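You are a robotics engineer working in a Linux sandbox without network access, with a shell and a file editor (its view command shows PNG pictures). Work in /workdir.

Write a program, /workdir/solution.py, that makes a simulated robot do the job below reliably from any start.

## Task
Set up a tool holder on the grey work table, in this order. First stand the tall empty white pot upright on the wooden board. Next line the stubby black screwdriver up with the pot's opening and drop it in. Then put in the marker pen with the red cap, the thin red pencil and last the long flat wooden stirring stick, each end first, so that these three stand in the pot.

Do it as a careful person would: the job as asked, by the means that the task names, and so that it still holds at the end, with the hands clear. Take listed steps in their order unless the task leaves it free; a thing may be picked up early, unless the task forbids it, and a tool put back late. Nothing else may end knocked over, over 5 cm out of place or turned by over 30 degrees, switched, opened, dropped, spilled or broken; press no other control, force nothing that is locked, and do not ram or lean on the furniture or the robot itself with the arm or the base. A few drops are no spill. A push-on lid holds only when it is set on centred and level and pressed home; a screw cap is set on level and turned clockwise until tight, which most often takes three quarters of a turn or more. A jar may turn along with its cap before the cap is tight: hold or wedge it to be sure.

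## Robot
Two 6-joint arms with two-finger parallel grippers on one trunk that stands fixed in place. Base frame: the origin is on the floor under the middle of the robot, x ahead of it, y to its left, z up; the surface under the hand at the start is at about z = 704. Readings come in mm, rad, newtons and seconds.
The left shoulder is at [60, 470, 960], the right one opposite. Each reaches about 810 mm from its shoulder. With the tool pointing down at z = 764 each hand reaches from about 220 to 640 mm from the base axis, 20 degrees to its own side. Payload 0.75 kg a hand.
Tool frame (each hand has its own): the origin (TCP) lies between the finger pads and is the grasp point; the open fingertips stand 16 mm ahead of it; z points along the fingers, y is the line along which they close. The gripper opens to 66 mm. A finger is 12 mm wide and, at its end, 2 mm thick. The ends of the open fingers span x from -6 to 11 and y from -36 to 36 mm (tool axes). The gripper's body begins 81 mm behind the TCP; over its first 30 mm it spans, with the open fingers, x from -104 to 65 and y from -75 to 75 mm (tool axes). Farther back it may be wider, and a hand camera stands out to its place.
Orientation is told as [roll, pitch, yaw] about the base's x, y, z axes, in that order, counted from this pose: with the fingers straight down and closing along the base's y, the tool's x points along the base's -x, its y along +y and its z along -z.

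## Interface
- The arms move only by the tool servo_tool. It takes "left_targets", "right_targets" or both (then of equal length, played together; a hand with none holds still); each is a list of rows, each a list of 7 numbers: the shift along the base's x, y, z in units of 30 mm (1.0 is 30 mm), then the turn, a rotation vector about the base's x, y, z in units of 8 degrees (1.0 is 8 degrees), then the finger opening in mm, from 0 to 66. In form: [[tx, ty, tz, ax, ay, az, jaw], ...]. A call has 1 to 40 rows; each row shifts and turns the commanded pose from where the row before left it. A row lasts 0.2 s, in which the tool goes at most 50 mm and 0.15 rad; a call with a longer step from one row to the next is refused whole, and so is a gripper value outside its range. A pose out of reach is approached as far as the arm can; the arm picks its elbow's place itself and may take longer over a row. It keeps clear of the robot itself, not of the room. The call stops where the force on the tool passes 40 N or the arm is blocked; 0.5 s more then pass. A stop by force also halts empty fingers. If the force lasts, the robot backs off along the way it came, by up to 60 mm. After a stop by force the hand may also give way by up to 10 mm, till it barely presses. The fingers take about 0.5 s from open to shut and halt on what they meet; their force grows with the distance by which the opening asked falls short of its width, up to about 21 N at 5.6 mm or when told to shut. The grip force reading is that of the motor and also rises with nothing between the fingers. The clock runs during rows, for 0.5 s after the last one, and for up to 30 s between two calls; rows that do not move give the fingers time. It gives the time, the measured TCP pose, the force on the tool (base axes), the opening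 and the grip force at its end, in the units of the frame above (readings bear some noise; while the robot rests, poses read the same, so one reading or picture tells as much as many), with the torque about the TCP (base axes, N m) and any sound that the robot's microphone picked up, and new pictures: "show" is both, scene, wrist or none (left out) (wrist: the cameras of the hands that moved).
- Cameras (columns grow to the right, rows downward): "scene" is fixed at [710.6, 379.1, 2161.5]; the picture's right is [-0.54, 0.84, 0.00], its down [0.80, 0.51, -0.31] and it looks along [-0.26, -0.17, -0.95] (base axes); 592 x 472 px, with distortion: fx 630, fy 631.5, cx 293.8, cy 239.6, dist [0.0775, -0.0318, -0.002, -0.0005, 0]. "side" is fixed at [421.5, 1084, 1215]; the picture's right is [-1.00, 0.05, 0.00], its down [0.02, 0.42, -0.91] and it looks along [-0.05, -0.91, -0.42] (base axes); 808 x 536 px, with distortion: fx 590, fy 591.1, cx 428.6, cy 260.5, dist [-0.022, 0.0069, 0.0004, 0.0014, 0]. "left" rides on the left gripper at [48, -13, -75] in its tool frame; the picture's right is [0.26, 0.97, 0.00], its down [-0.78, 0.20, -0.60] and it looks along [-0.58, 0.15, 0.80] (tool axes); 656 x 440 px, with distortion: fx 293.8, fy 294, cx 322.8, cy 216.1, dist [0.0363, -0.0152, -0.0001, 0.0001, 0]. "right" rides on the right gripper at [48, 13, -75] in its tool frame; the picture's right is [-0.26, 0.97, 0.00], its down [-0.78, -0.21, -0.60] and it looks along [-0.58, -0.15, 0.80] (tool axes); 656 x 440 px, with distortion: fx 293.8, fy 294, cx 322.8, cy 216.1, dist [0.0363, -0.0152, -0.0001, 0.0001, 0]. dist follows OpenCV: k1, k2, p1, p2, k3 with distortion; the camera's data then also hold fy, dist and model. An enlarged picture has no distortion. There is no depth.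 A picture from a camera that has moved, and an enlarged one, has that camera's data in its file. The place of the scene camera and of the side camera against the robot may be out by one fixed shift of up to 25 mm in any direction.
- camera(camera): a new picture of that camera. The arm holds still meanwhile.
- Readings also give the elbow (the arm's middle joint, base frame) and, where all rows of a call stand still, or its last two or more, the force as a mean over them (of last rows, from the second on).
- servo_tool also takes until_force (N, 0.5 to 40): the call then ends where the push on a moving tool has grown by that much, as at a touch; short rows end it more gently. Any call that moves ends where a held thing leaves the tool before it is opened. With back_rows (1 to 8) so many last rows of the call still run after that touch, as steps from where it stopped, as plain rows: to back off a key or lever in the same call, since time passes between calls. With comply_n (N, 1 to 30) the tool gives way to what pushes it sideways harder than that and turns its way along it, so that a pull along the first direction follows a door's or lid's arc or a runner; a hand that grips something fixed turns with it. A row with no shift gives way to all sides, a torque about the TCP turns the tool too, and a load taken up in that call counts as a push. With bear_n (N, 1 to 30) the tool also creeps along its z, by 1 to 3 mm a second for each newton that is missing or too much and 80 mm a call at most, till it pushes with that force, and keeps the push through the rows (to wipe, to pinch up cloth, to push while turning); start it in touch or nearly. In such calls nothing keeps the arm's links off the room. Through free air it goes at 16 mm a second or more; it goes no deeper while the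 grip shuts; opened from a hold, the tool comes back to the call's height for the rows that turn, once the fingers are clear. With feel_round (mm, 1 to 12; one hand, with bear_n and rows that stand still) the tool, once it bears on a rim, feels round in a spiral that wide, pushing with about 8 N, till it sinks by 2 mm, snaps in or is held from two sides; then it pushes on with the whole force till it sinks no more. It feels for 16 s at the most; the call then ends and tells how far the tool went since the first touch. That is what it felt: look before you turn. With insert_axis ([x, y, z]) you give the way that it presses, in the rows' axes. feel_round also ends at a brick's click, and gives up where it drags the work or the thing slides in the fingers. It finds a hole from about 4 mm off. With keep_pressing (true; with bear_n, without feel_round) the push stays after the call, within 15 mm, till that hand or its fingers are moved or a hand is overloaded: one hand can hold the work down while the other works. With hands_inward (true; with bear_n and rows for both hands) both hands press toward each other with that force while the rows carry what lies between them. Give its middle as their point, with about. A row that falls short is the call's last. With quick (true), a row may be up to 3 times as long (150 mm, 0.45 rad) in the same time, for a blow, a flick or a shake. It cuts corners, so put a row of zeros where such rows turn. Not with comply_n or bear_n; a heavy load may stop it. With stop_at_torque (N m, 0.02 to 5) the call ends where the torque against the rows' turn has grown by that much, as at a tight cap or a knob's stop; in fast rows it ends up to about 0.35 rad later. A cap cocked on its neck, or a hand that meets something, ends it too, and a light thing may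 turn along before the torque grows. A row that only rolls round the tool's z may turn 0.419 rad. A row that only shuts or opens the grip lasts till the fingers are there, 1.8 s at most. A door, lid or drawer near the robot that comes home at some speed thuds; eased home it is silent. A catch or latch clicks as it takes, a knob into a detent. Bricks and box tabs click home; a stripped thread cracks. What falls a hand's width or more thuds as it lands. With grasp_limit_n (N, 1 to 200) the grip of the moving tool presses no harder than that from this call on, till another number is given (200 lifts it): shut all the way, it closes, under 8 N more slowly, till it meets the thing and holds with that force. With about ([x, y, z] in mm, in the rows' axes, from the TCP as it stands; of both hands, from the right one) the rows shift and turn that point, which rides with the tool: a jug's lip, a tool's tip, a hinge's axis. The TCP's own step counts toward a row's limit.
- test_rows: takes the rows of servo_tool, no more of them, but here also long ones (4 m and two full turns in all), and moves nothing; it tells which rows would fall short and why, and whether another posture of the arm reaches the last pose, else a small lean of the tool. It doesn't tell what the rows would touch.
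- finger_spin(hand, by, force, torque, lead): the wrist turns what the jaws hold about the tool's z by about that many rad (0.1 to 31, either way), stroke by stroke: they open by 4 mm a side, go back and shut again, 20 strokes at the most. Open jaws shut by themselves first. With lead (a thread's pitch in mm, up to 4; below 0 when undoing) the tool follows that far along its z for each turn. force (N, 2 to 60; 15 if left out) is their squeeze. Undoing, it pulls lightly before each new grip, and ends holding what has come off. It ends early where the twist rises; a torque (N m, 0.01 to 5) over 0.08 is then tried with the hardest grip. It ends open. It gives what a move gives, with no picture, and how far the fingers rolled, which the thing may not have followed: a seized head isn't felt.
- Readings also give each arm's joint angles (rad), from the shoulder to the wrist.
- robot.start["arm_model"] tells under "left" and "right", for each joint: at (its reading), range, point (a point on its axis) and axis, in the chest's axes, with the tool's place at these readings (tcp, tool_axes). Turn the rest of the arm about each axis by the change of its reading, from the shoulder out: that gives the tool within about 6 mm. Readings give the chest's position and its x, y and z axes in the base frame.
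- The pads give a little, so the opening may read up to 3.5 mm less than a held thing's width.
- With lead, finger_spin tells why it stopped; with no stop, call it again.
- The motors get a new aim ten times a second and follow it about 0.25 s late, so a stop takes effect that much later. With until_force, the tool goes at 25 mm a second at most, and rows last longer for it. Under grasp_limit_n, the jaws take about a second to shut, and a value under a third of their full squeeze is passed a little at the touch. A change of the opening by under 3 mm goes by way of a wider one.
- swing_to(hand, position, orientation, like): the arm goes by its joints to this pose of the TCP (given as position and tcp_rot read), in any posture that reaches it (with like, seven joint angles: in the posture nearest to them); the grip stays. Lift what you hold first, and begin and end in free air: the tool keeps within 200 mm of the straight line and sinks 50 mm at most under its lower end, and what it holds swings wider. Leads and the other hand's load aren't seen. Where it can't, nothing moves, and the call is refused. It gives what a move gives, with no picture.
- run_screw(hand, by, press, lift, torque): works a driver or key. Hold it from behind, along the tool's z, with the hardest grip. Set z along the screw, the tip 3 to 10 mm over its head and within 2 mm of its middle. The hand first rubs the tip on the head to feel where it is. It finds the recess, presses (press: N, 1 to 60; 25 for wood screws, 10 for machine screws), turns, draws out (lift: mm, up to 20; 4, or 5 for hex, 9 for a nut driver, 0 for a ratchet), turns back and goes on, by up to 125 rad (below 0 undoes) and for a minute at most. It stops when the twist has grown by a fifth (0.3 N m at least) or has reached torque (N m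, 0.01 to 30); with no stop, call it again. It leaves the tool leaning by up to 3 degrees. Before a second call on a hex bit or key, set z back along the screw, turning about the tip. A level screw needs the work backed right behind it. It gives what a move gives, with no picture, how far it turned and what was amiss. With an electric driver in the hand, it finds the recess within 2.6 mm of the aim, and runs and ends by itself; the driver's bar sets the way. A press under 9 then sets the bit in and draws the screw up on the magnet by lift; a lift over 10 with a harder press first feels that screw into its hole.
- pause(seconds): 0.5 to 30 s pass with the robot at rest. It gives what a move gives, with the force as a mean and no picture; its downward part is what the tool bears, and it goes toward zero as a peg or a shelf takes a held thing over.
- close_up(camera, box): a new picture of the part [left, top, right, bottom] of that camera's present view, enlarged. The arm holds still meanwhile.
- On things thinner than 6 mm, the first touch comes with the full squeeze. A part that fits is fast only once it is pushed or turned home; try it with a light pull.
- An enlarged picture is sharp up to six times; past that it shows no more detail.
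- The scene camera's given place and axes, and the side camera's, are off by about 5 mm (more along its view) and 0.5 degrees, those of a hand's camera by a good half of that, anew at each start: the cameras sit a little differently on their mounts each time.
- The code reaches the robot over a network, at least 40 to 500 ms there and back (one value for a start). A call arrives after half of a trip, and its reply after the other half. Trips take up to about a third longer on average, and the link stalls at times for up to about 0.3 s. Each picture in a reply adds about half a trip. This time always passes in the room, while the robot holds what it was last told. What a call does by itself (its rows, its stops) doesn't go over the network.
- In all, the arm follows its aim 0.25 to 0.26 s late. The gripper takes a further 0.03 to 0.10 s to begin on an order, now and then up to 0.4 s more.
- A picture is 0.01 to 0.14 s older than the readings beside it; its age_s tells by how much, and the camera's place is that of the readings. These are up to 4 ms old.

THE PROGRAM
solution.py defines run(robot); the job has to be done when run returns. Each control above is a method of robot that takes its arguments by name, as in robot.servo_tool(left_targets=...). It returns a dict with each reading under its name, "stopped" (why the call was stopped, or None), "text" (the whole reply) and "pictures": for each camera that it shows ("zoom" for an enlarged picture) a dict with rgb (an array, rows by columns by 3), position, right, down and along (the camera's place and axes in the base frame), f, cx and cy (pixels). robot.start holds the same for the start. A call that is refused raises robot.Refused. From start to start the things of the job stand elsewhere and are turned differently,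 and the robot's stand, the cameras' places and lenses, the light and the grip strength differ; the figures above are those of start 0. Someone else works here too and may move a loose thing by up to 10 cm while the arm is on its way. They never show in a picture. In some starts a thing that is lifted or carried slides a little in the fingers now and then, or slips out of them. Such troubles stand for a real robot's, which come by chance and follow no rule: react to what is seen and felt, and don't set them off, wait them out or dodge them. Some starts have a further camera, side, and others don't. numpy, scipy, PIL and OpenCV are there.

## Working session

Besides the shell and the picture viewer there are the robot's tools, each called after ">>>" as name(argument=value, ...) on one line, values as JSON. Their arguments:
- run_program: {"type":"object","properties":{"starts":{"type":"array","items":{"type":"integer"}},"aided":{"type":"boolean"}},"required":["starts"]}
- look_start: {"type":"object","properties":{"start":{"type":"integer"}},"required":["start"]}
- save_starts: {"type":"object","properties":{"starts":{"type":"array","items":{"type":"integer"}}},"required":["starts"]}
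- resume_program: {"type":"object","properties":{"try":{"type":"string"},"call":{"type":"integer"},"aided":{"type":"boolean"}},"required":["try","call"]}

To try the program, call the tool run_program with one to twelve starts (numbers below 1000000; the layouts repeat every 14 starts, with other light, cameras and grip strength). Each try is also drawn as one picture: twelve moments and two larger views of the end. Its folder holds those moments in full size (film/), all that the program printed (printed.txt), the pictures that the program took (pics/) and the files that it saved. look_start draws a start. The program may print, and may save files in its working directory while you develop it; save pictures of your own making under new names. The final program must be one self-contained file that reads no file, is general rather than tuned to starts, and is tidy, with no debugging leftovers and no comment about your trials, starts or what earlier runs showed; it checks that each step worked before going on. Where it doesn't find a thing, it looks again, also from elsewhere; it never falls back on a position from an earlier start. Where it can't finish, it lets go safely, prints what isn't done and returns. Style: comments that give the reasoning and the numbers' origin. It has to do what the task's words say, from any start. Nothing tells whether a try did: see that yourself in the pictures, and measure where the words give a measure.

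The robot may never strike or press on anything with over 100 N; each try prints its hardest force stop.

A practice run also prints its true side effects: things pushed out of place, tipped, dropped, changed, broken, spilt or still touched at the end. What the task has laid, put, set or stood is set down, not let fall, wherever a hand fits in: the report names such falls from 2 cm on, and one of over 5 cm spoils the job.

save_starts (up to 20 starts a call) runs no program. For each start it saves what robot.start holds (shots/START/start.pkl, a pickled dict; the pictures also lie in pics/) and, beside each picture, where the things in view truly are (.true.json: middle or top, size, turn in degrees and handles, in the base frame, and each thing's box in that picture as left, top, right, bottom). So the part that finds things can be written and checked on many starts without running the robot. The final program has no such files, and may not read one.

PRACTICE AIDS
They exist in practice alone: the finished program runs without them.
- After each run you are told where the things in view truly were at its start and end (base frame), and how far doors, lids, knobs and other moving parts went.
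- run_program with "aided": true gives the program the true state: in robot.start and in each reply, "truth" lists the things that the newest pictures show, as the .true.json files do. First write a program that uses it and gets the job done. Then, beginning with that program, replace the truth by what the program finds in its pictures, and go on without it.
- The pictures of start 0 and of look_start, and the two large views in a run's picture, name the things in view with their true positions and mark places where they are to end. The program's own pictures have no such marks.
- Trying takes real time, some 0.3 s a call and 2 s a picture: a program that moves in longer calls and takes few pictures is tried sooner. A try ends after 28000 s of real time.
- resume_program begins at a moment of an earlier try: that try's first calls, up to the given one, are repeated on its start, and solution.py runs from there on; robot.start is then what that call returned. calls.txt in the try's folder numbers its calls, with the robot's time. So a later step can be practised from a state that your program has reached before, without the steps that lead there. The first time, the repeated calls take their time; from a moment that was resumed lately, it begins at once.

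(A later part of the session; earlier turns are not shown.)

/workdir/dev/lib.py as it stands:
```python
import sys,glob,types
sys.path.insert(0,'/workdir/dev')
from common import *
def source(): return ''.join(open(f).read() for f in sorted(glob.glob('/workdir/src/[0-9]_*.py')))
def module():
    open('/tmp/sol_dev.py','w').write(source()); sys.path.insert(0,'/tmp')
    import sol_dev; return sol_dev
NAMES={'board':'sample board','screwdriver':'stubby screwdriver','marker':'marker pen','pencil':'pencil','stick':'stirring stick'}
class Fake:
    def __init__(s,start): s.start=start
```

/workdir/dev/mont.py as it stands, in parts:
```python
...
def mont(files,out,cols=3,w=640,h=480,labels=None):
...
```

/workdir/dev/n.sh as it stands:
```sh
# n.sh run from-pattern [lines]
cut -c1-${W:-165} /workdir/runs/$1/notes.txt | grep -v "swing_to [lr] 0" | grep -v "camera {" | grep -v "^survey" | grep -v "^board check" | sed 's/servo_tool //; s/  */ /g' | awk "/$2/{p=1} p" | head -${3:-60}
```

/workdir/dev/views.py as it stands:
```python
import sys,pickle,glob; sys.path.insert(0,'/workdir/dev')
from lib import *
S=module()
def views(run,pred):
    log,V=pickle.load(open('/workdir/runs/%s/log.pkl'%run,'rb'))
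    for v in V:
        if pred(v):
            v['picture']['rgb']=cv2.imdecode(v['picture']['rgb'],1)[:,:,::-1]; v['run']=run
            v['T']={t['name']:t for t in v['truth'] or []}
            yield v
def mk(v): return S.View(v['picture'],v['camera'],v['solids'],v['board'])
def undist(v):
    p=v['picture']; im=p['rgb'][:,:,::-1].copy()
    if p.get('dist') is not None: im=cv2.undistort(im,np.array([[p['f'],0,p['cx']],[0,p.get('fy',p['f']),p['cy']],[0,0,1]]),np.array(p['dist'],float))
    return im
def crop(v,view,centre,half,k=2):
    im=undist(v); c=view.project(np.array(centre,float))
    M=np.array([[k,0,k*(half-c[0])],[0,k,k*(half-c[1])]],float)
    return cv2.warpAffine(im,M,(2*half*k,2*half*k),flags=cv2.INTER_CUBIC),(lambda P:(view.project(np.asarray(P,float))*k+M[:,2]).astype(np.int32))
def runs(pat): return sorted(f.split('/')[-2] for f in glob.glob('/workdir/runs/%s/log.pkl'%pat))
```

>>> run_program(starts=[22,21,24,25,26,28], aided=true)

```text
start 22: the program ran to its end; ended at 468 s after 369 calls; force stops 0; side effects: none; picture: runs/013_start22/film.png
truly, at the start (base frame, mm): mixing pot middle [427.0, 238.0, 769.0], turned 2.0 degrees; sample board middle [550.0, 37.0, 710.0], turned -12.0 degrees; stubby screwdriver middle [390.0, -435.0, 720.0], turned 63.0 degrees; marker pen middle [458.0, -258.0, 713.0], turned 177.0 degrees; pencil middle [463.0, -198.0, 708.0], turned 5.0 degrees; stirring stick middle [550.0, 337.0, 708.0], turned -1.0 degrees
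truly, at the end (base frame, mm): mixing pot middle [517.0, 32.0, 781.0], turned -31.0 degrees; sample board middle [550.0, 37.0, 710.0], turned -12.0 degrees; stubby screwdriver middle [519.0, 37.0, 736.0], turned -134.0 degrees; marker pen middle [478.0, 47.0, 786.0], turned 89.0 degrees; pencil middle [547.0, -6.0, 803.0], turned 136.0 degrees; stirring stick middle [496.0, 79.0, 830.0], turned -85.0 degrees; lifter lever middle [459.0, -700.0, 766.0], turned to 48.0 degrees (shut 48.0, open 0.0); suction lifter middle [480.0, -700.0, 760.0], turned -90.0 degrees
truly, parts that move: lifter lever turns from 48 (shut) to 0 (open) degrees: 48 at the start, 48 to 48 on the way, 48 at the end
Setback while putting in the pencil: stopped (right hand): the held thing left the tool; the commanded pose is now the measured one

start 21: the program ran to its end; ended at 566 s after 497 calls; force stops 0; side effects: none; picture: runs/013_start21/film.png
truly, at the start (base frame, mm): mixing pot middle [418.0, 339.0, 769.0], turned 97.0 degrees; sample board middle [345.0, 134.0, 710.0], turned 170.0 degrees; stubby screwdriver middle [305.0, -129.0, 720.0], turned -103.0 degrees; marker pen middle [389.0, -24.0, 713.0], turned 171.0 degrees; pencil middle [474.0, -193.0, 708.0], turned -103.0 degrees; stirring stick middle [359.0, 495.0, 708.0], turned -11.0 degrees
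truly, at the end (base frame, mm): mixing pot middle [340.0, 155.0, 781.0], turned 108.0 degrees; sample board middle [345.0, 134.0, 710.0], turned 170.0 degrees; stubby screwdriver middle [331.0, 159.0, 734.0], turned -96.0 degrees; marker pen middle [344.0, 144.0, 770.0], turned -140.0 degrees; pencil middle [345.0, 161.0, 786.0], turned 34.0 degrees; stirring stick middle [374.0, 116.0, 840.0], turned -54.0 degrees; lifter lever middle [358.0, -600.0, 766.0], turned to 48.0 degrees (shut 48.0, open 0.0); suction lifter middle [380.0, -600.0, 760.0], turned -90.0 degrees
truly, parts that move: lifter lever turns from 48 (shut) to 0 (open) degrees: 48 at the start, 48 to 48 on the way, 48 at the end
Setback while putting in the marker: stopped (left hand): the held thing left the tool; the commanded pose is now the measured one
Setback while putting in the stick: the stick is not to be seen in the pot
Setback while putting in the stick: the stick is not to be seen
Setback while putting in the stick: the stick is not to be seen
Setback while putting in the stick: the stick is not to be seen
Setback while putting in the stick: the stick is not to be seen
Not done: putting in the stick

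start 24: the program ran to its end; ended at 375 s after 316 calls; force stops 0; side effects: none; picture: runs/013_start24/film.png
truly, at the start (base frame, mm): mixing pot middle [378.0, 102.0, 769.0], turned 111.0 degrees; sample board middle [388.0, -146.0, 710.0], turned -76.0 degrees; stubby screwdriver middle [491.0, -536.0, 720.0], turned 80.0 degrees; marker pen middle [418.0, -383.0, 713.0], turned 1.0 degrees; pencil middle [384.0, -516.0, 708.0], turned -43.0 degrees; stirring stick middle [473.0, 360.0, 708.0], turned 116.0 degrees
truly, at the end (base frame, mm): mixing pot middle [371.0, -144.0, 781.0], turned 117.0 degrees; sample board middle [388.0, -146.0, 710.0], turned -76.0 degrees; stubby screwdriver middle [367.0, -144.0, 736.0], turned -25.0 degrees; marker pen middle [408.0, -130.0, 787.0], turned 172.0 degrees; pencil middle [381.0, -193.0, 804.0], turned 96.0 degrees; stirring stick middle [332.0, -177.0, 840.0], turned -133.0 degrees; lifter lever middle [359.0, -650.0, 766.0], turned to 48.0 degrees (shut 48.0, open 0.0); suction lifter middle [380.0, -650.0, 760.0], turned -90.0 degrees
truly, parts that move: lifter lever turns from 48 (shut) to 0 (open) degrees: 48 at the start, 48 to 48 on the way, 48 at the end

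start 25: the program ran to its end; ended at 605 s after 450 calls; force stops 0; side effects: mix pot tipped; picture: runs/013_start25/film.png
truly, at the start (base frame, mm): mixing pot middle [386.0, 234.0, 769.0], turned -111.0 degrees; sample board middle [384.0, -40.0, 710.0], turned -22.0 degrees; stubby screwdriver middle [485.0, -446.0, 720.0], turned 116.0 degrees; marker pen middle [315.0, -263.0, 713.0], turned 98.0 degrees; pencil middle [522.0, -279.0, 708.0], turned 76.0 degrees; stirring stick middle [453.0, 461.0, 708.0], turned 38.0 degrees
truly, at the end (base frame, mm): mixing pot middle [400.0, 429.0, 764.0], turned 77.0 degrees; sample board middle [384.0, -40.0, 710.0], turned -22.0 degrees; stubby screwdriver middle [361.0, 407.0, 748.0], turned -86.0 degrees; marker pen middle [451.0, 435.0, 715.0], turned -180.0 degrees; pencil middle [428.0, 450.0, 713.0], turned -178.0 degrees; stirring stick middle [459.0, 461.0, 725.0], turned 40.0 degrees; lifter lever middle [359.0, -600.0, 766.0], turned to 48.0 degrees (shut 48.0, open 0.0); suction lifter middle [380.0, -600.0, 760.0], turned -90.0 degrees
truly, parts that move: lifter lever turns from 48 (shut) to 0 (open) degrees: 48 at the start, 48 to 48 on the way, 48 at the end
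Setback while putting in the stick: the pot is not where it was
Setback while putting in the stick: the pot is not to be seen upright
Setback while putting in the stick: the pot is not to be seen upright
Setback while putting in the stick: the pot is not to be seen upright
Setback while putting in the stick: the pot is not to be seen upright
Not done: putting in the stick

start 26: the program ran to its end; ended at 391 s after 351 calls; force stops 0; side effects: none; picture: runs/013_start26/film.png
truly, at the start (base frame, mm): mixing pot middle [424.0, 144.0, 769.0], turned -7.0 degrees; sample board middle [462.0, -81.0, 710.0], turned -18.0 degrees; stubby screwdriver middle [424.0, -487.0, 720.0], turned 55.0 degrees; marker pen middle [332.0, -227.0, 713.0], turned -180.0 degrees; pencil middle [351.0, -327.0, 708.0], turned 13.0 degrees; stirring stick middle [325.0, 360.0, 708.0], turned 57.0 degrees
truly, at the end (base frame, mm): mixing pot middle [453.0, -78.0, 781.0], turned 29.0 degrees; sample board middle [462.0, -81.0, 710.0], turned -18.0 degrees; stubby screwdriver middle [449.0, -69.0, 736.0], turned 1.0 degrees; marker pen middle [485.0, -100.0, 787.0], turned 155.0 degrees; pencil middle [461.0, -26.0, 805.0], turned 101.0 degrees; stirring stick middle [428.0, -123.0, 840.0], turned -121.0 degrees; lifter lever middle [358.0, -650.0, 766.0], turned to 48.0 degrees (shut 48.0, open 0.0); suction lifter middle [380.0, -650.0, 760.0], turned -90.0 degrees
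truly, parts that move: lifter lever turns from 48 (shut) to 0 (open) degrees: 48 at the start, 48 to 48 on the way, 48 at the end
Setback while putting in the screwdriver: the screwdriver is not where it was
Setback while putting in the pencil: stopped in row 7 (right hand): the held thing left the tool; the commanded pose is now the measured one

start 28: the program ran to its end; ended at 357 s after 327 calls; force stops 0; side effects: none; picture: runs/013_start28/film.png
truly, at the start (base frame, mm): mixing pot middle [526.0, 339.0, 769.0], turned 16.0 degrees; sample board middle [458.0, 29.0, 710.0], turned -172.0 degrees; stubby screwdriver middle [353.0, -187.0, 720.0], turned -175.0 degrees; marker pen middle [364.0, -133.0, 713.0], turned 176.0 degrees; pencil middle [505.0, -195.0, 708.0], turned -170.0 degrees; stirring stick middle [466.0, 543.0, 708.0], turned -21.0 degrees
truly, at the end (base frame, mm): mixing pot middle [465.0, 30.0, 781.0], turned 22.0 degrees; sample board middle [458.0, 29.0, 710.0], turned -172.0 degrees; stubby screwdriver middle [469.0, 28.0, 737.0], turned 152.0 degrees; marker pen middle [477.0, 68.0, 787.0], turned 71.0 degrees; pencil middle [421.0, 7.0, 804.0], turned -150.0 degrees; stirring stick middle [448.0, -24.0, 839.0], turned -105.0 degrees; lifter lever middle [409.0, -700.0, 766.0], turned to 48.0 degrees (shut 48.0, open 0.0); suction lifter middle [430.0, -700.0, 760.0], turned -90.0 degrees
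truly, parts that move: lifter lever turns from 48 (shut) to 0 (open) degrees: 48 at the start, 48 to 48 on the way, 48 at the end
Setback while putting in the screwdriver: the screwdriver is not where it was
```

```bash
cd /workdir; W=200 sh dev/n.sh 013_start25 "===== putting in the pencil" 90
```

```text
===== putting in the pencil
STATE 4 pencil call 240
close look pencil 0.9315567379817367 (array([ 525.54, -278.69, 708. ]), array([0.23, 0.97, 0. ]))
PLAN pencil right cost 0.31 end 1 slant 30 lean -0 goal [432.19 -42.35 804.78] [-0.21 -0.06 -0.98]
 #250 r 2 t337.3 [ 512. -336. 774.] [0.08 0.64 1.76 0.83 0.74 1.28] F [ 6. 1. -8.] P-7.1 w 65.7 
low look 0.7187499776482582 [-0.99 -0.36 0. ] -0.00482014497606446
 #252 r 3 t339.3 [ 517. -336. 760.] [0.08 0.67 1.76 0.89 0.7 1.19] F [-4. -1. 5.] P4.0 w 33.4 
 #253 r 2 t340.6 [ 512. -335. 742.] [0.08 0.71 1.75 0.89 0.69 1.18] F [-12. -1. 7.] P5.0 w 33.4 
 #254 r 2 t341.8 [ 512. -335. 735.] [0.08 0.73 1.75 0.9 0.68 1.18] F [-11. -2. 6.] P4.5 w 33.4 
 #255 r 1 t342.9 [ 513. -335. 730.] [0.08 0.75 1.74 0.9 0.68 1.17] F [-9. -2. 6.] P4.6 w 33.4 
 #256 r 1 t344.0 [ 514. -334. 728.] [0.08 0.76 1.74 0.92 0.67 1.15] F [-4. -1. 7.] P5.5 w 33.4 
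 #257 r 1 t345.1 [ 514. -334. 726.] [0.08 0.76 1.74 0.92 0.67 1.14] F [-4. -2. 6.] P4.9 w 33.4 
 #258 r 1 t346.1 [ 513. -335. 724.] [0.08 0.76 1.74 0.92 0.67 1.14] F [-4. -0. 5.] P4.4 w 33.4 
 #259 r 1 t347.1 [ 513. -335. 722.] [0.08 0.77 1.74 0.93 0.67 1.13] F [-3. -2. 10.] P8.4 w 34.3 
 #260 r 1 t348.1 [ 513. -335. 722.] [0.08 0.77 1.74 0.93 0.67 1.14] F [1. 1. 2.] P2.1 w 34.0 
touch -1.2275214873334335 [-0.47 0.54 1.15]
 #261 r 2 t349.6 [ 513. -336. 722.] [0.08 0.77 1.74 0.92 0.67 1.16] F [ 2. -0. 1.] P0.9 w 6.4 
width 6.4
 #262 r 7 t351.8 [ 509. -336. 763.] [0.08 0.66 1.76 0.81 0.74 1.28] F [ 10. 0. -10.] P-8.6 w 6.3 
 #263 r 2 t353.0 [ 512. -334. 777.] [0.08 0.63 1.76 0.83 0.75 1.27] F [15. 1. -8.] P-6.8 w 6.3 
HELD pencil middle off (tool axes) [ 1.2 -3.27 -1.77] tilt 3 expected 0 z [758.0, 768.0]
 #269 r 1 t361.0 [ 432. -49. 1014.] [ 1.03 0.35 1.44 -0.72 0.87 1.1 ] F [ -7. -12. -3.] P2.7 w 6.1 
 #270 close_up {'camera': 'scene', 'box': [135, 118, 331, 315]}
HELD pencil middle off (tool axes) [ 2.52 2.68 -3.82] tilt 76 expected 77 z [877.0, 1046.0]
hover pot 0.9682422 [383. -55. 716.] [385. -55. 716.]
HELD pencil middle off (tool axes) [ 2.52 2.68 -3.82] tilt 77 expected 77 z [877.0, 1046.0]
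 #272 r 2 t363.2 [ 432. -46. 1007.] [ 1.03 0.36 1.46 -0.73 0.83 1.14] F [0. 2. 6.] P4.4 w 6.1 
 #273 r 1 t364.2 [432. -48. 999.] [ 1.03 0.36 1.49 -0.76 0.81 1.17] F [1. 2. 5.] P3.7 w 6.1 
 #274 r 15 t368.1 [434. -50. 899.] [ 1.03 0.5 1.61 -0.98 0.66 1.46] F [1. 0. 5.] P4.0 w 6.1 
 #275 r 3 t369.7 [434. -51. 889.] [ 1.03 0.52 1.64 -1.04 0.64 1.54] F [2. 3. 6.] P4.2 w 6.1 
 #276 r 3 t371.1 [432. -51. 877.] [ 1.03 0.54 1.64 -1.06 0.63 1.55] F [-4. -5. 4.] P3.6 w 6.1 
 #277 r 2 t372.4 [432. -49. 871.] [ 1.03 0.55 1.64 -1.08 0.62 1.58] F [-2. 0. 5.] P4.0 w 6.1 
 #278 r 1 t373.4 [435. -50. 868.] [ 1.03 0.56 1.65 -1.12 0.61 1.62] F [-0. 4. 5.] P3.9 w 6.1 
 #279 r 1 t374.4 [434. -51. 864.] [ 1.03 0.56 1.65 -1.12 0.61 1.63] F [-2. -1. 4.] P3.3 w 6.1 
 #280 r 1 t375.4 [434. -52. 860.] [ 1.03 0.57 1.65 -1.12 0.61 1.63] F [-2. -1. 5.] P4.3 w 6.1 
 #281 r 1 t376.4 [434. -51. 859.] [ 1.02 0.57 1.65 -1.13 0.6 1.65] F [-1. 0. 6.] P4.8 w 6.1 
 #282 r 1 t377.4 [435. -51. 859.] [ 1.02 0.58 1.65 -1.15 0.6 1.66] F [-3. -2. 9.] P7.2 w 6.1 
 #283 r 1 t378.4 [436. -51. 859.] [ 1.02 0.58 1.65 -1.14 0.6 1.65] F [-1. -2. 4.] P3.2 w 6.1 
insert -2.157135185996367 [ 1.43 -0.18 -2.16]
HELD pencil middle off (tool axes) [ 2.53 2.81 -4.79] tilt 76 expected 78 z [719.0, 888.0]
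PEEK down pot [382 -54 781] y-113.0 t0 [716 846]; screw [387 -57 736] y93.0 t0 [720 753]; pen [358 -28 787] y132.0 t90 [720 855]; penci [428 -41 804] y-168.0 t76 [719 888];
 #285 r 4 t380.8 [434. -52. 858.] [ 1.03 0.58 1.65 -1.13 0.61 1.65] F [-3. -6. 4.] P3.8 w 20.3 
PEEK open pot [382 -54 781] y-113.0 t0 [716 846]; screw [387 -57 736] y93.0 t0 [720 753]; pen [358 -28 787] y126.0 t90 [720 855]; penci [429 -40 803] y-168.0 t75 [719 888];
 #287 r 8 t383.7 [411. -58. 879.] [ 1.06 0.49 1.7 -1.06 0.66 1.58] F [ 8. 13. -7.] P-7.8 w 20.3 
 #288 r 4 t385.4 [409. -60. 920.] [ 1.07 0.42 1.67 -0.94 0.73 1.43] F [ 1. 0. -8.] P-7.0 w 20.3 
PEEK clear pot [382 -54 781] y-113.0 t0 [716 846]; screw [387 -57 736] y93.0 t0 [720 753]; pen [358 -28 787] y126.0 t90 [720 855]; penci [429 -40 803] y-168.0 t75 [719 888];
 #290 r 2 t387.9 [409. -60. 920.] [ 1.07 0.42 1.67 -0.93 0.73 1.42] F [-2. -4. -1.] P-0.1 w 65.5 
TRUE mixing pot [382.0, -54.0, 781.0] yaw -113.0 tilt 0 [716.0, 846.0]
TRUE stubby screwdriver [387.0, -57.0, 736.0] yaw 93.0 tilt 0 [720.0, 753.0]
TRUE marker pen [358.0, -28.0, 787.0] yaw 126.0 tilt 90 [720.0, 855.0]
TRUE pencil [429.0, -40.0, 803.0] yaw -168.0 tilt 75 [719.0, 888.0]
refind pot 0.89629096 [385. -55. 716.]
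in pot screwdriver 1.1341642381623387 [388.92 -57.22 736.5 ] [-0.01 1. 0. ]
in pot marker 0.4619332626461983 [383.85 -29.46 778.86] [-0.58 0.21 0.79]
in pot pencil 0.8219760581851006 [441.87 -39.24 806.08] [-0.06 0. -1. ]
===== putting in the stick
STATE 5 stick call 293
close look stick 0.9492250680923462 (array([459.54, 463.21, 708. ]), array([0.79, 0.62, 0. ]))
PLAN stick left cost 0.28 end -1 slant 22 lean 0 goal [330.04 -69.73 838.86] [-0.17 -0.05 0.98]
 #302 l 1 t406.1 [504. 502. 774.] [-0.18 0.84 1.3 0.24 1.38 0.41] F [-15. -3. 3.] P3.3 w 65.9 
low look 0.5666666701436043 [-0.39 -1.61 -0. ] -0.02266826979146135
 #304 l 3 t408.0 [507. 501. 748.] [-0.17 0.9 1.28 0.23 1.34 0.39] F [-15. -2. 7.] P6.8 w 47.6 
 #305 l 1 t409.0 [508. 501. 743.] [-0.17 0.91 1.28 0.23 1.34 0.39] F [-16. -2. 6.] P5.0 w 47.6 
 #306 l 2 t410.2 [508. 501. 737.] [-0.17 0.92 1.28 0.23 1.32 0.39] F [-12. -2. 6.] P5.7 w 47.6 
 #307 l 2 t411.4 [509. 501. 734.] [-0.17 0.93 1.28 0.23 1.31 0.39] F [ 1. -0. 4.] P5.0 w 47.6 
 #308 l 1 t412.4 [506. 501. 728.] [-0.17 0.94 1.28 0.24 1.31 0.39] F [-15. -3. 5.] P4.2 w 47.6 
 #309 l 1 t413.4 [508. 501. 726.] [-0.17 0.94 1.28 0.24 1.3 0.39] F [-6. -1. 5.] P5.4 w 47.6 
 #310 l 1 t414.4 [506. 501. 724.] [-0.17 0.95 1.28 0.24 1.3 0.39] F [-8. -1. 7.] P7.5 w 47.6 
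 #311 l 1 t415.4 [507. 501. 724.] [-0.17 0.95 1.27 0.24 1.31 0.39] F [-21. -3. 14.] P13.0 w 47.4 
 #312 l 1 t416.4 [507. 501. 724.] [-0.17 0.95 1.27 0.24 1.31 0.39] F [-3. -1. 3.] P2.9 w 47.6 
touch -0.16468536475565543 [-0.32 0.31 0.05]
 #313 l 2 t417.9 [506. 501. 724.] [-0.17 0.95 1.27 0.24 1.31 0.39] F [-11. -2. 3.] P2.4 w 20.9 
width 20.9
 #314 l 7 t420.1 [503. 501. 762.] [-0.17 0.88 1.28 0.23 1.4 0.41] F [12. 2. -8.] P-8.9 w 20.9 
 #315 l 2 t421.4 [508. 502. 778.] [-0.17 0.84 1.28 0.23 1.4 0.41] F [15. 3. -9.] P-10.3 w 20.9 
HELD stirring stick middle off (tool axes) [6.01 4.75 1.12] tilt 0 expected 0 z [757.0, 767.0]
 #320 l 1 t427.7 [ 329. -55. 1067.] [ 0.81 0.56 1.1 1.1 1.24 -1.61] F [-13. 13. -4.] P2.5 w 20.8 
 #321 close_up {'camera': 'scene', 'box': [135, 118, 331, 315]}
HELD stirring stick middle off (tool axes) [-0.44 -2.87 6.65] tilt 88 expected 80 z [870.0, 1111.0]
hover pot 0.57091683 [ 268. -134. 704.] [385. -55. 716.]
 #324 l 3 t433.3 [505. 501. 745.] [-0.17 0.91 1.28 0.23 1.35 0.4 ] F [-14. -2. 7.] P6.9 w 20.8 
 #325 l 2 t434.5 [509. 502. 738.] [-0.17 0.92 1.28 0.23 1.32 0.39] F [-12. -2. 7.] P7.4 w 20.8 
 #326 l 2 t435.7 [508. 502. 732.] [-0.17 0.93 1.28 0.23 1.31 0.39] F [-12. -2. 6.] P5.2 w 20.8 
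 #327 l 1 t436.7 [508. 502. 732.] [-0.17 0.93 1.28 0.23 1.31 0.39] F [-1. 0. 9.] P9.8 w 20.8 
 #328 l 1 t437.8 [508. 502. 732.] [-0.17 0.93 1.28 0.23 1.31 0.39] F [6. 2. 2.] P2.8 w 20.8 
 #329 l 4 t439.4 [507. 501. 732.] [-0.17 0.93 1.28 0.24 1.31 0.39] F [-7. -2. 2.] P1.7 w 33.4 
 #330 l 8 t441.8 [500. 499. 804.] [-0.17 0.79 1.29 0.23 1.48 0.42] F [ 1. 1. -8.] P-9.6 w 33.4 
 #331 l 2 t443.2 [500. 500. 805.] [-0.17 0.79 1.29 0.23 1.48 0.43] F [ 2. 1. -8.] P-10.0 w 65.7 
!!!!! putting in the stick: the pot is not where it was
===== putting in the stick
```

View /workdir/runs/013_start25/film.png

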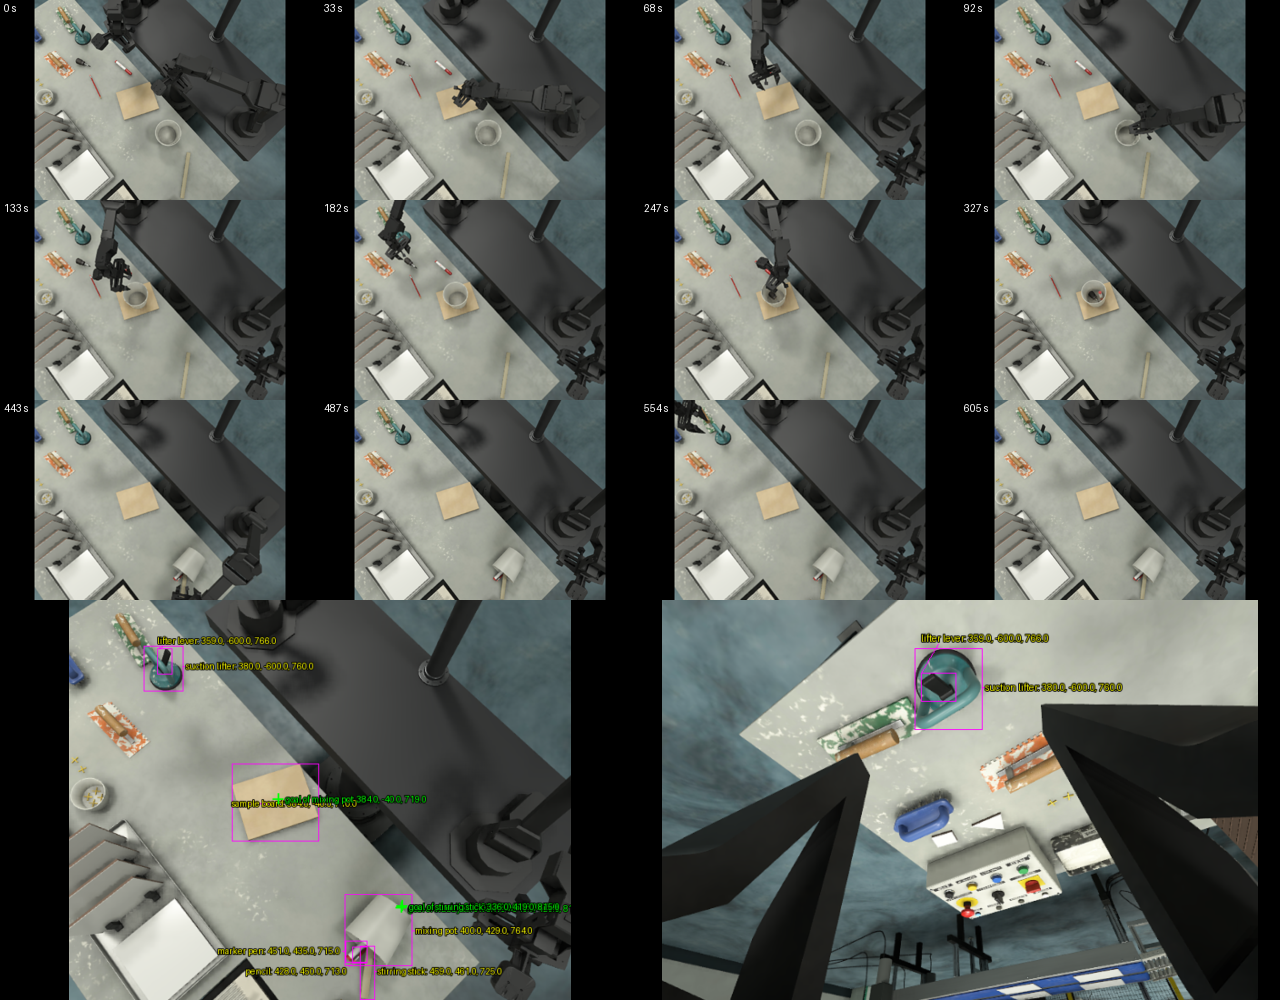

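```bash
cd /workdir; grep -v "^  #\|^survey\|^board check\|^STATE\|^calib" runs/013_start21/notes.txt | cut -c1-230 | awk '/putting in the marker/{p=1} p' | head -75
```

```text
===== putting in the marker
close look marker 0.9999999701976776 (array([387.98, -25.12, 713.  ]), array([-0.98,  0.17,  0.  ]))
PLAN marker left cost 1.28 end -1 slant -38 lean -0 goal [379.5  141.22 787.92] [ 0.2  -0.05  0.98]
low look 0.7107020188122988 [-15.01   0.32   0.  ] -0.011886778187943117
touch 3.1466212608131627 [-1.96 -0.63 -2.46]
width 19.2
HELD marker pen middle off (tool axes) [41.85  3.59 40.01] tilt 0 expected 0 z [704.0, 722.0]
!!!!! putting in the marker: stopped (left hand): the held thing left the tool; the commanded pose is now the measured one
===== putting in the marker
TRUE mixing pot [346.0, 152.0, 781.0] yaw 101.0 tilt 0 [716.0, 846.0]
TRUE stubby screwdriver [337.0, 158.0, 734.0] yaw -103.0 tilt 100 [707.0, 761.0]
refind pot 0.85792625 [343. 151. 716.]
in pot screwdriver 1.0168108075857163 [336.81 156.07 736.5 ] [-0.1 -1.   0. ]
in pot marker -0.08516692370176315 [377.94 125.87 787.04] [-0.   -0.3   0.95]
close look marker 0.9999999701976776 (array([377.99, -20.74, 713.  ]), array([-0.99,  0.17,  0.  ]))
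PLAN marker left cost 1.41 end -1 slant -38 lean -0 goal [379.5  141.22 787.92] [ 0.2  -0.05  0.98]
low look 0.3999220541845716 [1.35 0.35 0.  ] 0.004393878973761271
touch 3.0657409442519565 [-2.    0.26 -2.33]
width 19.3
HELD marker pen middle off (tool axes) [-0.68  3.57  4.3 ] tilt 1 expected 0 z [756.0, 775.0]
HELD marker pen middle off (tool axes) [ 1.15 -0.84  5.05] tilt 77 expected 78 z [876.0, 1011.0]
hover pot 0.8990974 [344. 150. 716.] [343. 151. 716.]
HELD marker pen middle off (tool axes) [ 1.8  -0.85  4.29] tilt 77 expected 78 z [876.0, 1011.0]
insert 0.8960944114398899 [-0.04 -0.58  0.9 ]
HELD marker pen middle off (tool axes) [ 1.53 -0.45  3.69] tilt 76 expected 78 z [719.0, 855.0]
PEEK down pot [346 152 781] y101.0 t0 [716 846]; screw [337 158 734] y-103.0 t100 [707 760]; pen [383 141 787] y-16.0 t76 [719 855];
PEEK open pot [346 152 781] y101.0 t0 [716 846]; screw [337 158 734] y-103.0 t100 [707 761]; pen [383 141 787] y-15.0 t76 [720 855];
PEEK clear pot [346 152 781] y101.0 t0 [716 846]; screw [337 158 734] y-103.0 t100 [707 761]; pen [383 141 787] y-15.0 t76 [720 855];
TRUE mixing pot [346.0, 152.0, 781.0] yaw 101.0 tilt 0 [716.0, 846.0]
TRUE stubby screwdriver [337.0, 158.0, 734.0] yaw -103.0 tilt 100 [707.0, 761.0]
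TRUE marker pen [383.0, 141.0, 787.0] yaw -15.0 tilt 76 [720.0, 855.0]
refind pot 0.95843923 [343. 151. 716.]
in pot screwdriver 0.9005255535244941 [336.81 156.07 736.5 ] [-0.1 -1.   0. ]
in pot marker 0.9773677755147219 [378.65 140.48 787.07] [ 0.28 -0.12  0.95]
===== putting in the pencil
close look pencil 0.9980596974492073 (array([ 474.4 , -193.62,  708.  ]), array([-0.22, -0.97,  0.  ]))
PLAN pencil right cost 1.24 end -1 slant 45 lean 0 goal [300.55 126.49 805.61] [-0.13 -0.08  0.99]
low look 0.8139601945877075 [ 2.69 -0.03  0.  ] -0.003769053043052401
touch -3.323237471017592 [-2.42 -0.44  2.28]
width 6.4
HELD pencil middle off (tool axes) [ 2.1  -1.24 -2.18] tilt 3 expected 1 z [758.0, 767.0]
HELD pencil middle off (tool axes) [0.25 0.05 3.64] tilt 96 expected 81 z [873.0, 1045.0]
hover pot 0.89927423 [343. 152. 716.] [343. 151. 716.]
HELD pencil middle off (tool axes) [0.25 0.05 3.64] tilt 96 expected 81 z [874.0, 1045.0]
insert 0.4540236715414494 [ 0.77 -1.    0.45]
HELD pencil middle off (tool axes) [-0.7   2.04  2.77] tilt 97 expected 81 z [719.0, 891.0]
PEEK down pot [346 152 781] y101.0 t0 [716 846]; screw [337 158 734] y-103.0 t100 [707 761]; pen [384 141 787] y-16.0 t76 [719 855]; penci [303 128 805] y-151.0 t97 [719 891];
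PEEK open pot [345 152 781] y101.0 t0 [715 847]; screw [337 158 734] y-103.0 t100 [707 761]; pen [383 141 788] y-18.0 t76 [720 856]; penci [300 126 805] y-151.0 t100 [720 890];
PEEK clear pot [336 158 781] y111.0 t0 [716 846]; screw [326 162 734] y-93.0 t100 [707 761]; pen [340 148 770] y-137.0 t136 [716 823]; penci [340 164 786] y38.0 t53 [719 854];
TRUE mixing pot [336.0, 158.0, 781.0] yaw 111.0 tilt 0 [716.0, 846.0]
TRUE stubby screwdriver [326.0, 162.0, 734.0] yaw -93.0 tilt 100 [707.0, 761.0]
TRUE marker pen [340.0, 148.0, 770.0] yaw -137.0 tilt 136 [716.0, 823.0]
TRUE pencil [340.0, 164.0, 786.0] yaw 38.0 tilt 53 [719.0, 854.0]
refind pot 0.86967975 [333. 157. 716.]
in pot screwdriver 0.638177752494812 [325.42 159.57 736.5 ] [ 0.08 -1.    0.  ]
in pot marker 0.8601889386773109 [337.71 149.52 769.13] [-0.59 -0.51  0.62]
in pot pencil 0.7091755717992783 [344.95 170.53 790.98] [0.48 0.37 0.8 ]
===== putting in the stick
close look stick 0.6738148555159569 (array([353.72, 496.85, 708.  ]), array([-0.99,  0.16,  0.  ]))
PLAN stick left cost 0.12 end 1 slant 22 lean -0 goal [373.23 116.77 838.86] [-0.12  0.12 -0.98]
low look 0.5666666701436043 [-2.44  2.4   0.  ] -0.029867938189179887
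touch 0.8659092713220389 [ 0.85  0.53 -0.59]
width 20.9
HELD stirring stick middle off (tool axes) [-6.51  0.44 -2.31] tilt 1 expected 1 z [749.0, 760.0]
HELD stirring stick middle off (tool axes) [-4.03 -1.83  1.54] tilt 88 expected 79 z [878.0, 1118.0]
hover pot 0.9682513 [333. 158. 716.] [333. 157. 716.]
HELD stirring stick middle off (tool axes) [-4.03 -1.83  1.54] tilt 88 expected 79 z [878.0, 1119.0]
insert -0.9858190260715674 [ 1.3  -1.04 -0.99]
HELD stirring stick middle off (tool axes) [-2.69 -0.36  0.69] tilt 88 expected 80 z [720.0, 960.0]
PEEK down pot [341 155 782] y108.0 t1 [715 848]; screw [331 159 734] y-96.0 t99 [707 761]; pen [344 144 770] y-140.0 t136 [716 824]; penci [345 160 787] y33.0 t54 [719 854]; stick [377 116 840] y-47.0 t88 [720 960];
PEEK open pot [340 155 781] y108.0 t0 [716 846]; screw [331 159 734] y-96.0 t100 [707 761]; pen [344 144 770] y-140.0 t136 [716 823]; penci [345 161 786] y34.0 t53 [719 854]; stick [374 116 840] y-54.0 t89 [720 960];
PEEK clear pot [340 155 781] y108.0 t0 [716 846]; screw [331 159 734] y-96.0 t100 [707 761]; pen [344 144 770] y-140.0 t136 [716 823]; penci [345 161 786] y34.0 t53 [719 854]; stick [374 116 840] y-54.0 t89 [720 960];
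TRUE mixing pot [340.0, 155.0, 781.0] yaw 108.0 tilt 0 [716.0, 846.0]
TRUE stubby screwdriver [331.0, 159.0, 734.0] yaw -96.0 tilt 100 [707.0, 761.0]
TRUE marker pen [344.0, 144.0, 770.0] yaw -140.0 tilt 136 [716.0, 823.0]
```

```bash
cd /workdir; for r in 22 24 25 26 28; do echo == $r; grep "PLAN marker\|^insert\|PEEK\|!!!!" runs/013_start$r/notes.txt | awk '/PLAN marker/{p=1} p' | sed 's/pot \[[^;]*; //; s/screw[^;]*; //' | cut -c1-170 | grep -v "PEEK open"; done
```

```text
== 22
PLAN marker right cost 3.01 end -1 slant 38 lean 0 goal [508.03  32.83 787.78] [-0.22 -0.06  0.97]
insert 13.594476685414975 [ 1.52  0.85 13.59]
PEEK down pen [507  35 802] y-166.0 t101 [733 870];
PEEK clear pen [478  27 787] y-179.0 t102 [719 856];
!!!!! putting in the pencil: stopped (right hand): the held thing left the tool; the commanded pose is now the measured one
insert -0.22085068053581836 [ 1.13 -1.85 -0.22]
PEEK down pen [478  27 787] y-179.0 t102 [719 856]; penci [550   6 804] y133.0 t81 [719 889];
PEEK clear pen [473  32 787] y159.0 t103 [719 855]; penci [546  -6 803] y135.0 t75 [719 888];
insert 0.16013574115913798 [0.67 0.03 0.16]
PEEK down pen [474  43 787] y99.0 t100 [718 855]; penci [547  -6 803] y135.0 t75 [719 888]; stick [486  70 837] y-80.0 t106 [720 954];
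PEEK clear pen [478  47 786] y89.0 t98 [718 853]; penci [547  -6 803] y136.0 t75 [719 888]; stick [496  79 830] y-85.0 t116 [720 940];
== 24
PLAN marker right cost 1.42 end 1 slant -38 lean -0 goal [ 402.96 -126.13  788.04] [-0.15 -0.09 -0.98]
insert 3.1497348303919352 [0.52 1.52 3.15]
PEEK down pen [ 402 -120  787] y-157.0 t80 [719 856];
PEEK clear pen [ 408 -121  787] y-167.0 t76 [719 855];
insert -0.1810202223774695 [-0.5  -0.38 -0.18]
PEEK down pen [ 408 -121  787] y-167.0 t76 [719 855]; penci [ 385 -185  805] y100.0 t80 [720 890];
PEEK clear pen [ 408 -121  787] y-167.0 t76 [719 855]; penci [ 385 -190  804] y100.0 t77 [720 889];
insert 4.706597355745657 [-1.77 -0.56  4.71]
PEEK down pen [ 408 -130  788] y172.0 t76 [719 856]; penci [ 381 -193  804] y94.0 t77 [720 889]; stick [ 331 -178  840] y-132.0 t89 [720 960];
PEEK clear pen [ 408 -130  787] y172.0 t75 [719 855]; penci [ 381 -193  804] y96.0 t77 [719 889]; stick [ 332 -177  840] y-133.0 t90 [720 960];
== 25
PLAN marker right cost 0.59 end 1 slant 38 lean -0 goal [358.28 -28.28 787.92] [ 0.14 -0.14 -0.98]
insert 0.5907625995463377 [0.19 1.47 0.59]
PEEK down pen [353 -23 788] y-38.0 t84 [719 856];
PEEK clear pen [359 -28 787] y125.0 t90 [720 855];
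insert -2.157135185996367 [ 1.43 -0.18 -2.16]
PEEK down pen [358 -28 787] y132.0 t90 [720 855]; penci [428 -41 804] y-168.0 t76 [719 888];
PEEK clear pen [358 -28 787] y126.0 t90 [720 855]; penci [429 -40 803] y-168.0 t75 [719 888];
!!!!! putting in the stick: the pot is not where it was
!!!!! putting in the stick: the pot is not to be seen upright
!!!!! putting in the stick: the pot is not to be seen upright
!!!!! putting in the stick: the pot is not to be seen upright
!!!!! putting in the stick: the pot is not to be seen upright
== 26
PLAN marker right cost 1.71 end 1 slant 38 lean -0 goal [478.72 -98.89 787.92] [-0.18  0.1  -0.98]
insert 0.6137843807106265 [ 0.21 -0.23  0.61]
PEEK down pen [483 -95 787] y151.0 t78 [719 855];
PEEK clear pen [486 -96 787] y152.0 t76 [719 855];
!!!!! putting in the pencil: stopped in row 7 (right hand): the held thing left the tool; the commanded pose is now the measured one
insert 0.2154238219634408 [0.44 0.32 0.22]
PEEK down pen [486 -96 787] y152.0 t76 [719 855]; penci [469 -25 805] y80.0 t81 [719 891];
PEEK clear pen [486 -96 787] y152.0 t76 [719 855]; penci [469 -23 805] y82.0 t80 [720 891];
insert 6.012999189180164 [-0.22 -0.78  6.01]
PEEK down pen [ 485 -100  787] y155.0 t75 [719 855]; penci [461 -26 805] y101.0 t79 [720 890]; stick [ 428 -123  840] y-120.0 t90 [720 960];
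PEEK clear pen [ 485 -100  787] y155.0 t75 [719 855]; penci [461 -26 805] y101.0 t79 [720 890]; stick [ 428 -123  840] y-121.0 t90 [720 960];
== 28
PLAN marker right cost 2.92 end -1 slant -31 lean -0 goal [471.7   64.72 788.04] [0.05 0.17 0.98]
insert 2.2590513105236596 [1.33 0.22 2.26]
PEEK down pen [474  66 787] y75.0 t79 [719 856];
PEEK clear pen [477  69 787] y70.0 t76 [719 855];
insert 7.261522750570975 [-0.81  1.24  7.26]
PEEK down pen [477  69 787] y70.0 t76 [719 855]; penci [425  11 805] y-151.0 t100 [719 890];
PEEK clear pen [477  69 787] y70.0 t76 [719 856]; penci [421   8 804] y-151.0 t103 [719 889];
insert 0.25031587557793955 [ 0.36 -1.44  0.25]
PEEK down pen [477  68 787] y71.0 t76 [719 856]; penci [421   7 804] y-150.0 t103 [719 889]; stick [451 -25 839] y-93.0 t81 [720 959];
PEEK clear pen [477  68 787] y71.0 t76 [719 856]; penci [421   7 804] y-150.0 t103 [719 889]; stick [448 -24 839] y-105.0 t81 [720 958];
```

```bash
cd /workdir; cat > /tmp/t.py <<'EOF'
import sys; sys.path.insert(0,'/workdir/dev')
from views import *
ims=[];L=[]
first=True
for r in runs('011*')+runs('013*'):
    for v in views(r,lambda v:v['stack'][0] in('pick_up','lower_into_pot')):
        t=v['T'].get('stirring stick')
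        if t and t['centre'][2]>740 and v['picture']['f']<400:
            if first: print(t); first=False
            ims.append(undist(v)); L.append(r+' '+v['stack'][0][:5])
print(len(ims))
mont(ims[:16],'/tmp/m.png',4,328,220,L)
EOF
python3 /tmp/t.py; grep -h "PLAN stick\|HELD stirring" runs/01[13]*/notes.txt | cut -c1-140 | uniq
```

```text
{'name': 'stirring stick', 'centre': [471.0, 541.0, 759.0], 'size': [240.0, 22.0, 8.0], 'yaw': -21.0, 'tilt': 1, 'foot_top_z': [753.0, 764.0]}
19
PLAN stick left cost 0.90 end -1 slant 30 lean 0 goal [409.91  48.76 836.84] [-0.23  0.13  0.96]
HELD stirring stick middle off (tool axes) [7.17 0.48 2.89] tilt 1 expected 1 z [753.0, 764.0]
HELD stirring stick middle off (tool axes) [ 3.79 -0.03  1.99] tilt 104 expected 75 z [873.0, 1108.0]
HELD stirring stick middle off (tool axes) [ 3.79 -0.03  1.99] tilt 104 expected 75 z [874.0, 1109.0]
HELD stirring stick middle off (tool axes) [3.35 0.18 2.18] tilt 106 expected 75 z [720.0, 953.0]
PLAN stick left cost 0.24 end -1 slant 22 lean 0 goal [344.91  11.24 836.84] [-0.23 -0.13  0.96]
HELD stirring stick middle off (tool axes) [ 3.25 -0.51  1.35] tilt 1 expected 0 z [744.0, 753.0]
HELD stirring stick middle off (tool axes) [ 1.27 -1.96  5.57] tilt 77 expected 75 z [872.0, 1108.0]
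HELD stirring stick middle off (tool axes) [ 2.68 -3.2   4.16] tilt 77 expected 75 z [727.0, 963.0]
PLAN stick left cost 1.24 end 1 slant 13 lean -0 goal [ 361.1  -138.    838.86] [ 0.17 -0.   -0.98]
HELD stirring stick middle off (tool axes) [ 2.5  -1.23 -0.97] tilt 1 expected 0 z [755.0, 766.0]
HELD stirring stick middle off (tool axes) [ 4.4   4.78 -1.93] tilt 87 expected 80 z [880.0, 1120.0]
HELD stirring stick middle off (tool axes) [ 5.85  3.57 -2.56] tilt 86 expected 80 z [720.0, 960.0]
PLAN stick left cost 0.50 end 1 slant 22 lean -0 goal [420.84 -75.77 837.96] [ 0.11  0.19 -0.98]
HELD stirring stick middle off (tool axes) [ 0.45  2.07 -0.22] tilt 1 expected 1 z [745.0, 756.0]
HELD stirring stick middle off (tool axes) [0.41 0.19 1.76] tilt 94 expected 77 z [878.0, 1118.0]
HELD stirring stick middle off (tool axes) [0.41 0.19 1.76] tilt 94 expected 77 z [879.0, 1118.0]
HELD stirring stick middle off (tool axes) [2.17 1.63 1.55] tilt 94 expected 77 z [720.0, 959.0]
PLAN stick left cost 0.12 end 1 slant 22 lean -0 goal [373.23 116.77 838.86] [-0.12  0.12 -0.98]
HELD stirring stick middle off (tool axes) [-6.51  0.44 -2.31] tilt 1 expected 1 z [749.0, 760.0]
HELD stirring stick middle off (tool axes) [-4.03 -1.83  1.54] tilt 88 expected 79 z [878.0, 1118.0]
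HELD stirring stick middle off (tool axes) [-4.03 -1.83  1.54] tilt 88 expected 79 z [878.0, 1119.0]
HELD stirring stick middle off (tool axes) [-2.69 -0.36  0.69] tilt 88 expected 80 z [720.0, 960.0]
PLAN stick left cost 0.84 end 1 slant 13 lean -0 goal [489.55  78.28 838.86] [ 0.09 -0.15 -0.98]
HELD stirring stick middle off (tool axes) [-3.28 -1.75  7.27] tilt 5 expected 1 z [735.0, 766.0]
HELD stirring stick middle off (tool axes) [ 1.54 -2.32  9.51] tilt 105 expected 80 z [879.0, 1113.0]
HELD stirring stick middle off (tool axes) [ 0.94 -2.17  9.05] tilt 106 expected 80 z [720.0, 954.0]
PLAN stick left cost 0.60 end -1 slant 22 lean 0 goal [ 335.77 -183.23  838.86] [-0.12 -0.12  0.98]
HELD stirring stick middle off (tool axes) [-1.4   4.5  -3.65] tilt 0 expected 0 z [753.0, 761.0]
HELD stirring stick middle off (tool axes) [ 5.87  1.48 -4.32] tilt 89 expected 80 z [871.0, 1110.0]
HELD stirring stick middle off (tool axes) [ 5.87  1.48 -4.32] tilt 89 expected 80 z [871.0, 1111.0]
HELD stirring stick middle off (tool axes) [ 6.06  0.9  -4.59] tilt 89 expected 80 z [720.0, 960.0]
PLAN stick left cost 0.28 end -1 slant 22 lean 0 goal [330.04 -69.73 838.86] [-0.17 -0.05  0.98]
HELD stirring stick middle off (tool axes) [6.01 4.75 1.12] tilt 0 expected 0 z [757.0, 767.0]
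HELD stirring stick middle off (tool axes) [-0.44 -2.87  6.65] tilt 88 expected 80 z [870.0, 1111.0]
PLAN stick left cost 0.30 end -1 slant 22 lean 0 goal [ 421.55 -126.28  838.86] [-0.09 -0.15  0.98]
HELD stirring stick middle off (tool axes) [ 1.53 -0.99 -1.18] tilt 1 expected 0 z [752.0, 761.0]
HELD stirring stick middle off (tool axes) [2.9  5.09 5.36] tilt 89 expected 80 z [870.0, 1110.0]
HELD stirring stick middle off (tool axes) [3.95 6.11 5.97] tilt 90 expected 80 z [720.0, 960.0]
PLAN stick left cost 1.16 end 1 slant 13 lean -0 goal [452.   -20.84 839.01] [ 0.    0.17 -0.99]
HELD stirring stick middle off (tool axes) [-6.55 -1.78 -1.66] tilt 1 expected 1 z [754.0, 763.0]
HELD stirring stick middle off (tool axes) [-1.3  -0.39  2.29] tilt 81 expected 80 z [877.0, 1116.0]
HELD stirring stick middle off (tool axes) [-0.6  -0.98  2.34] tilt 81 expected 81 z [720.0, 959.0]
```

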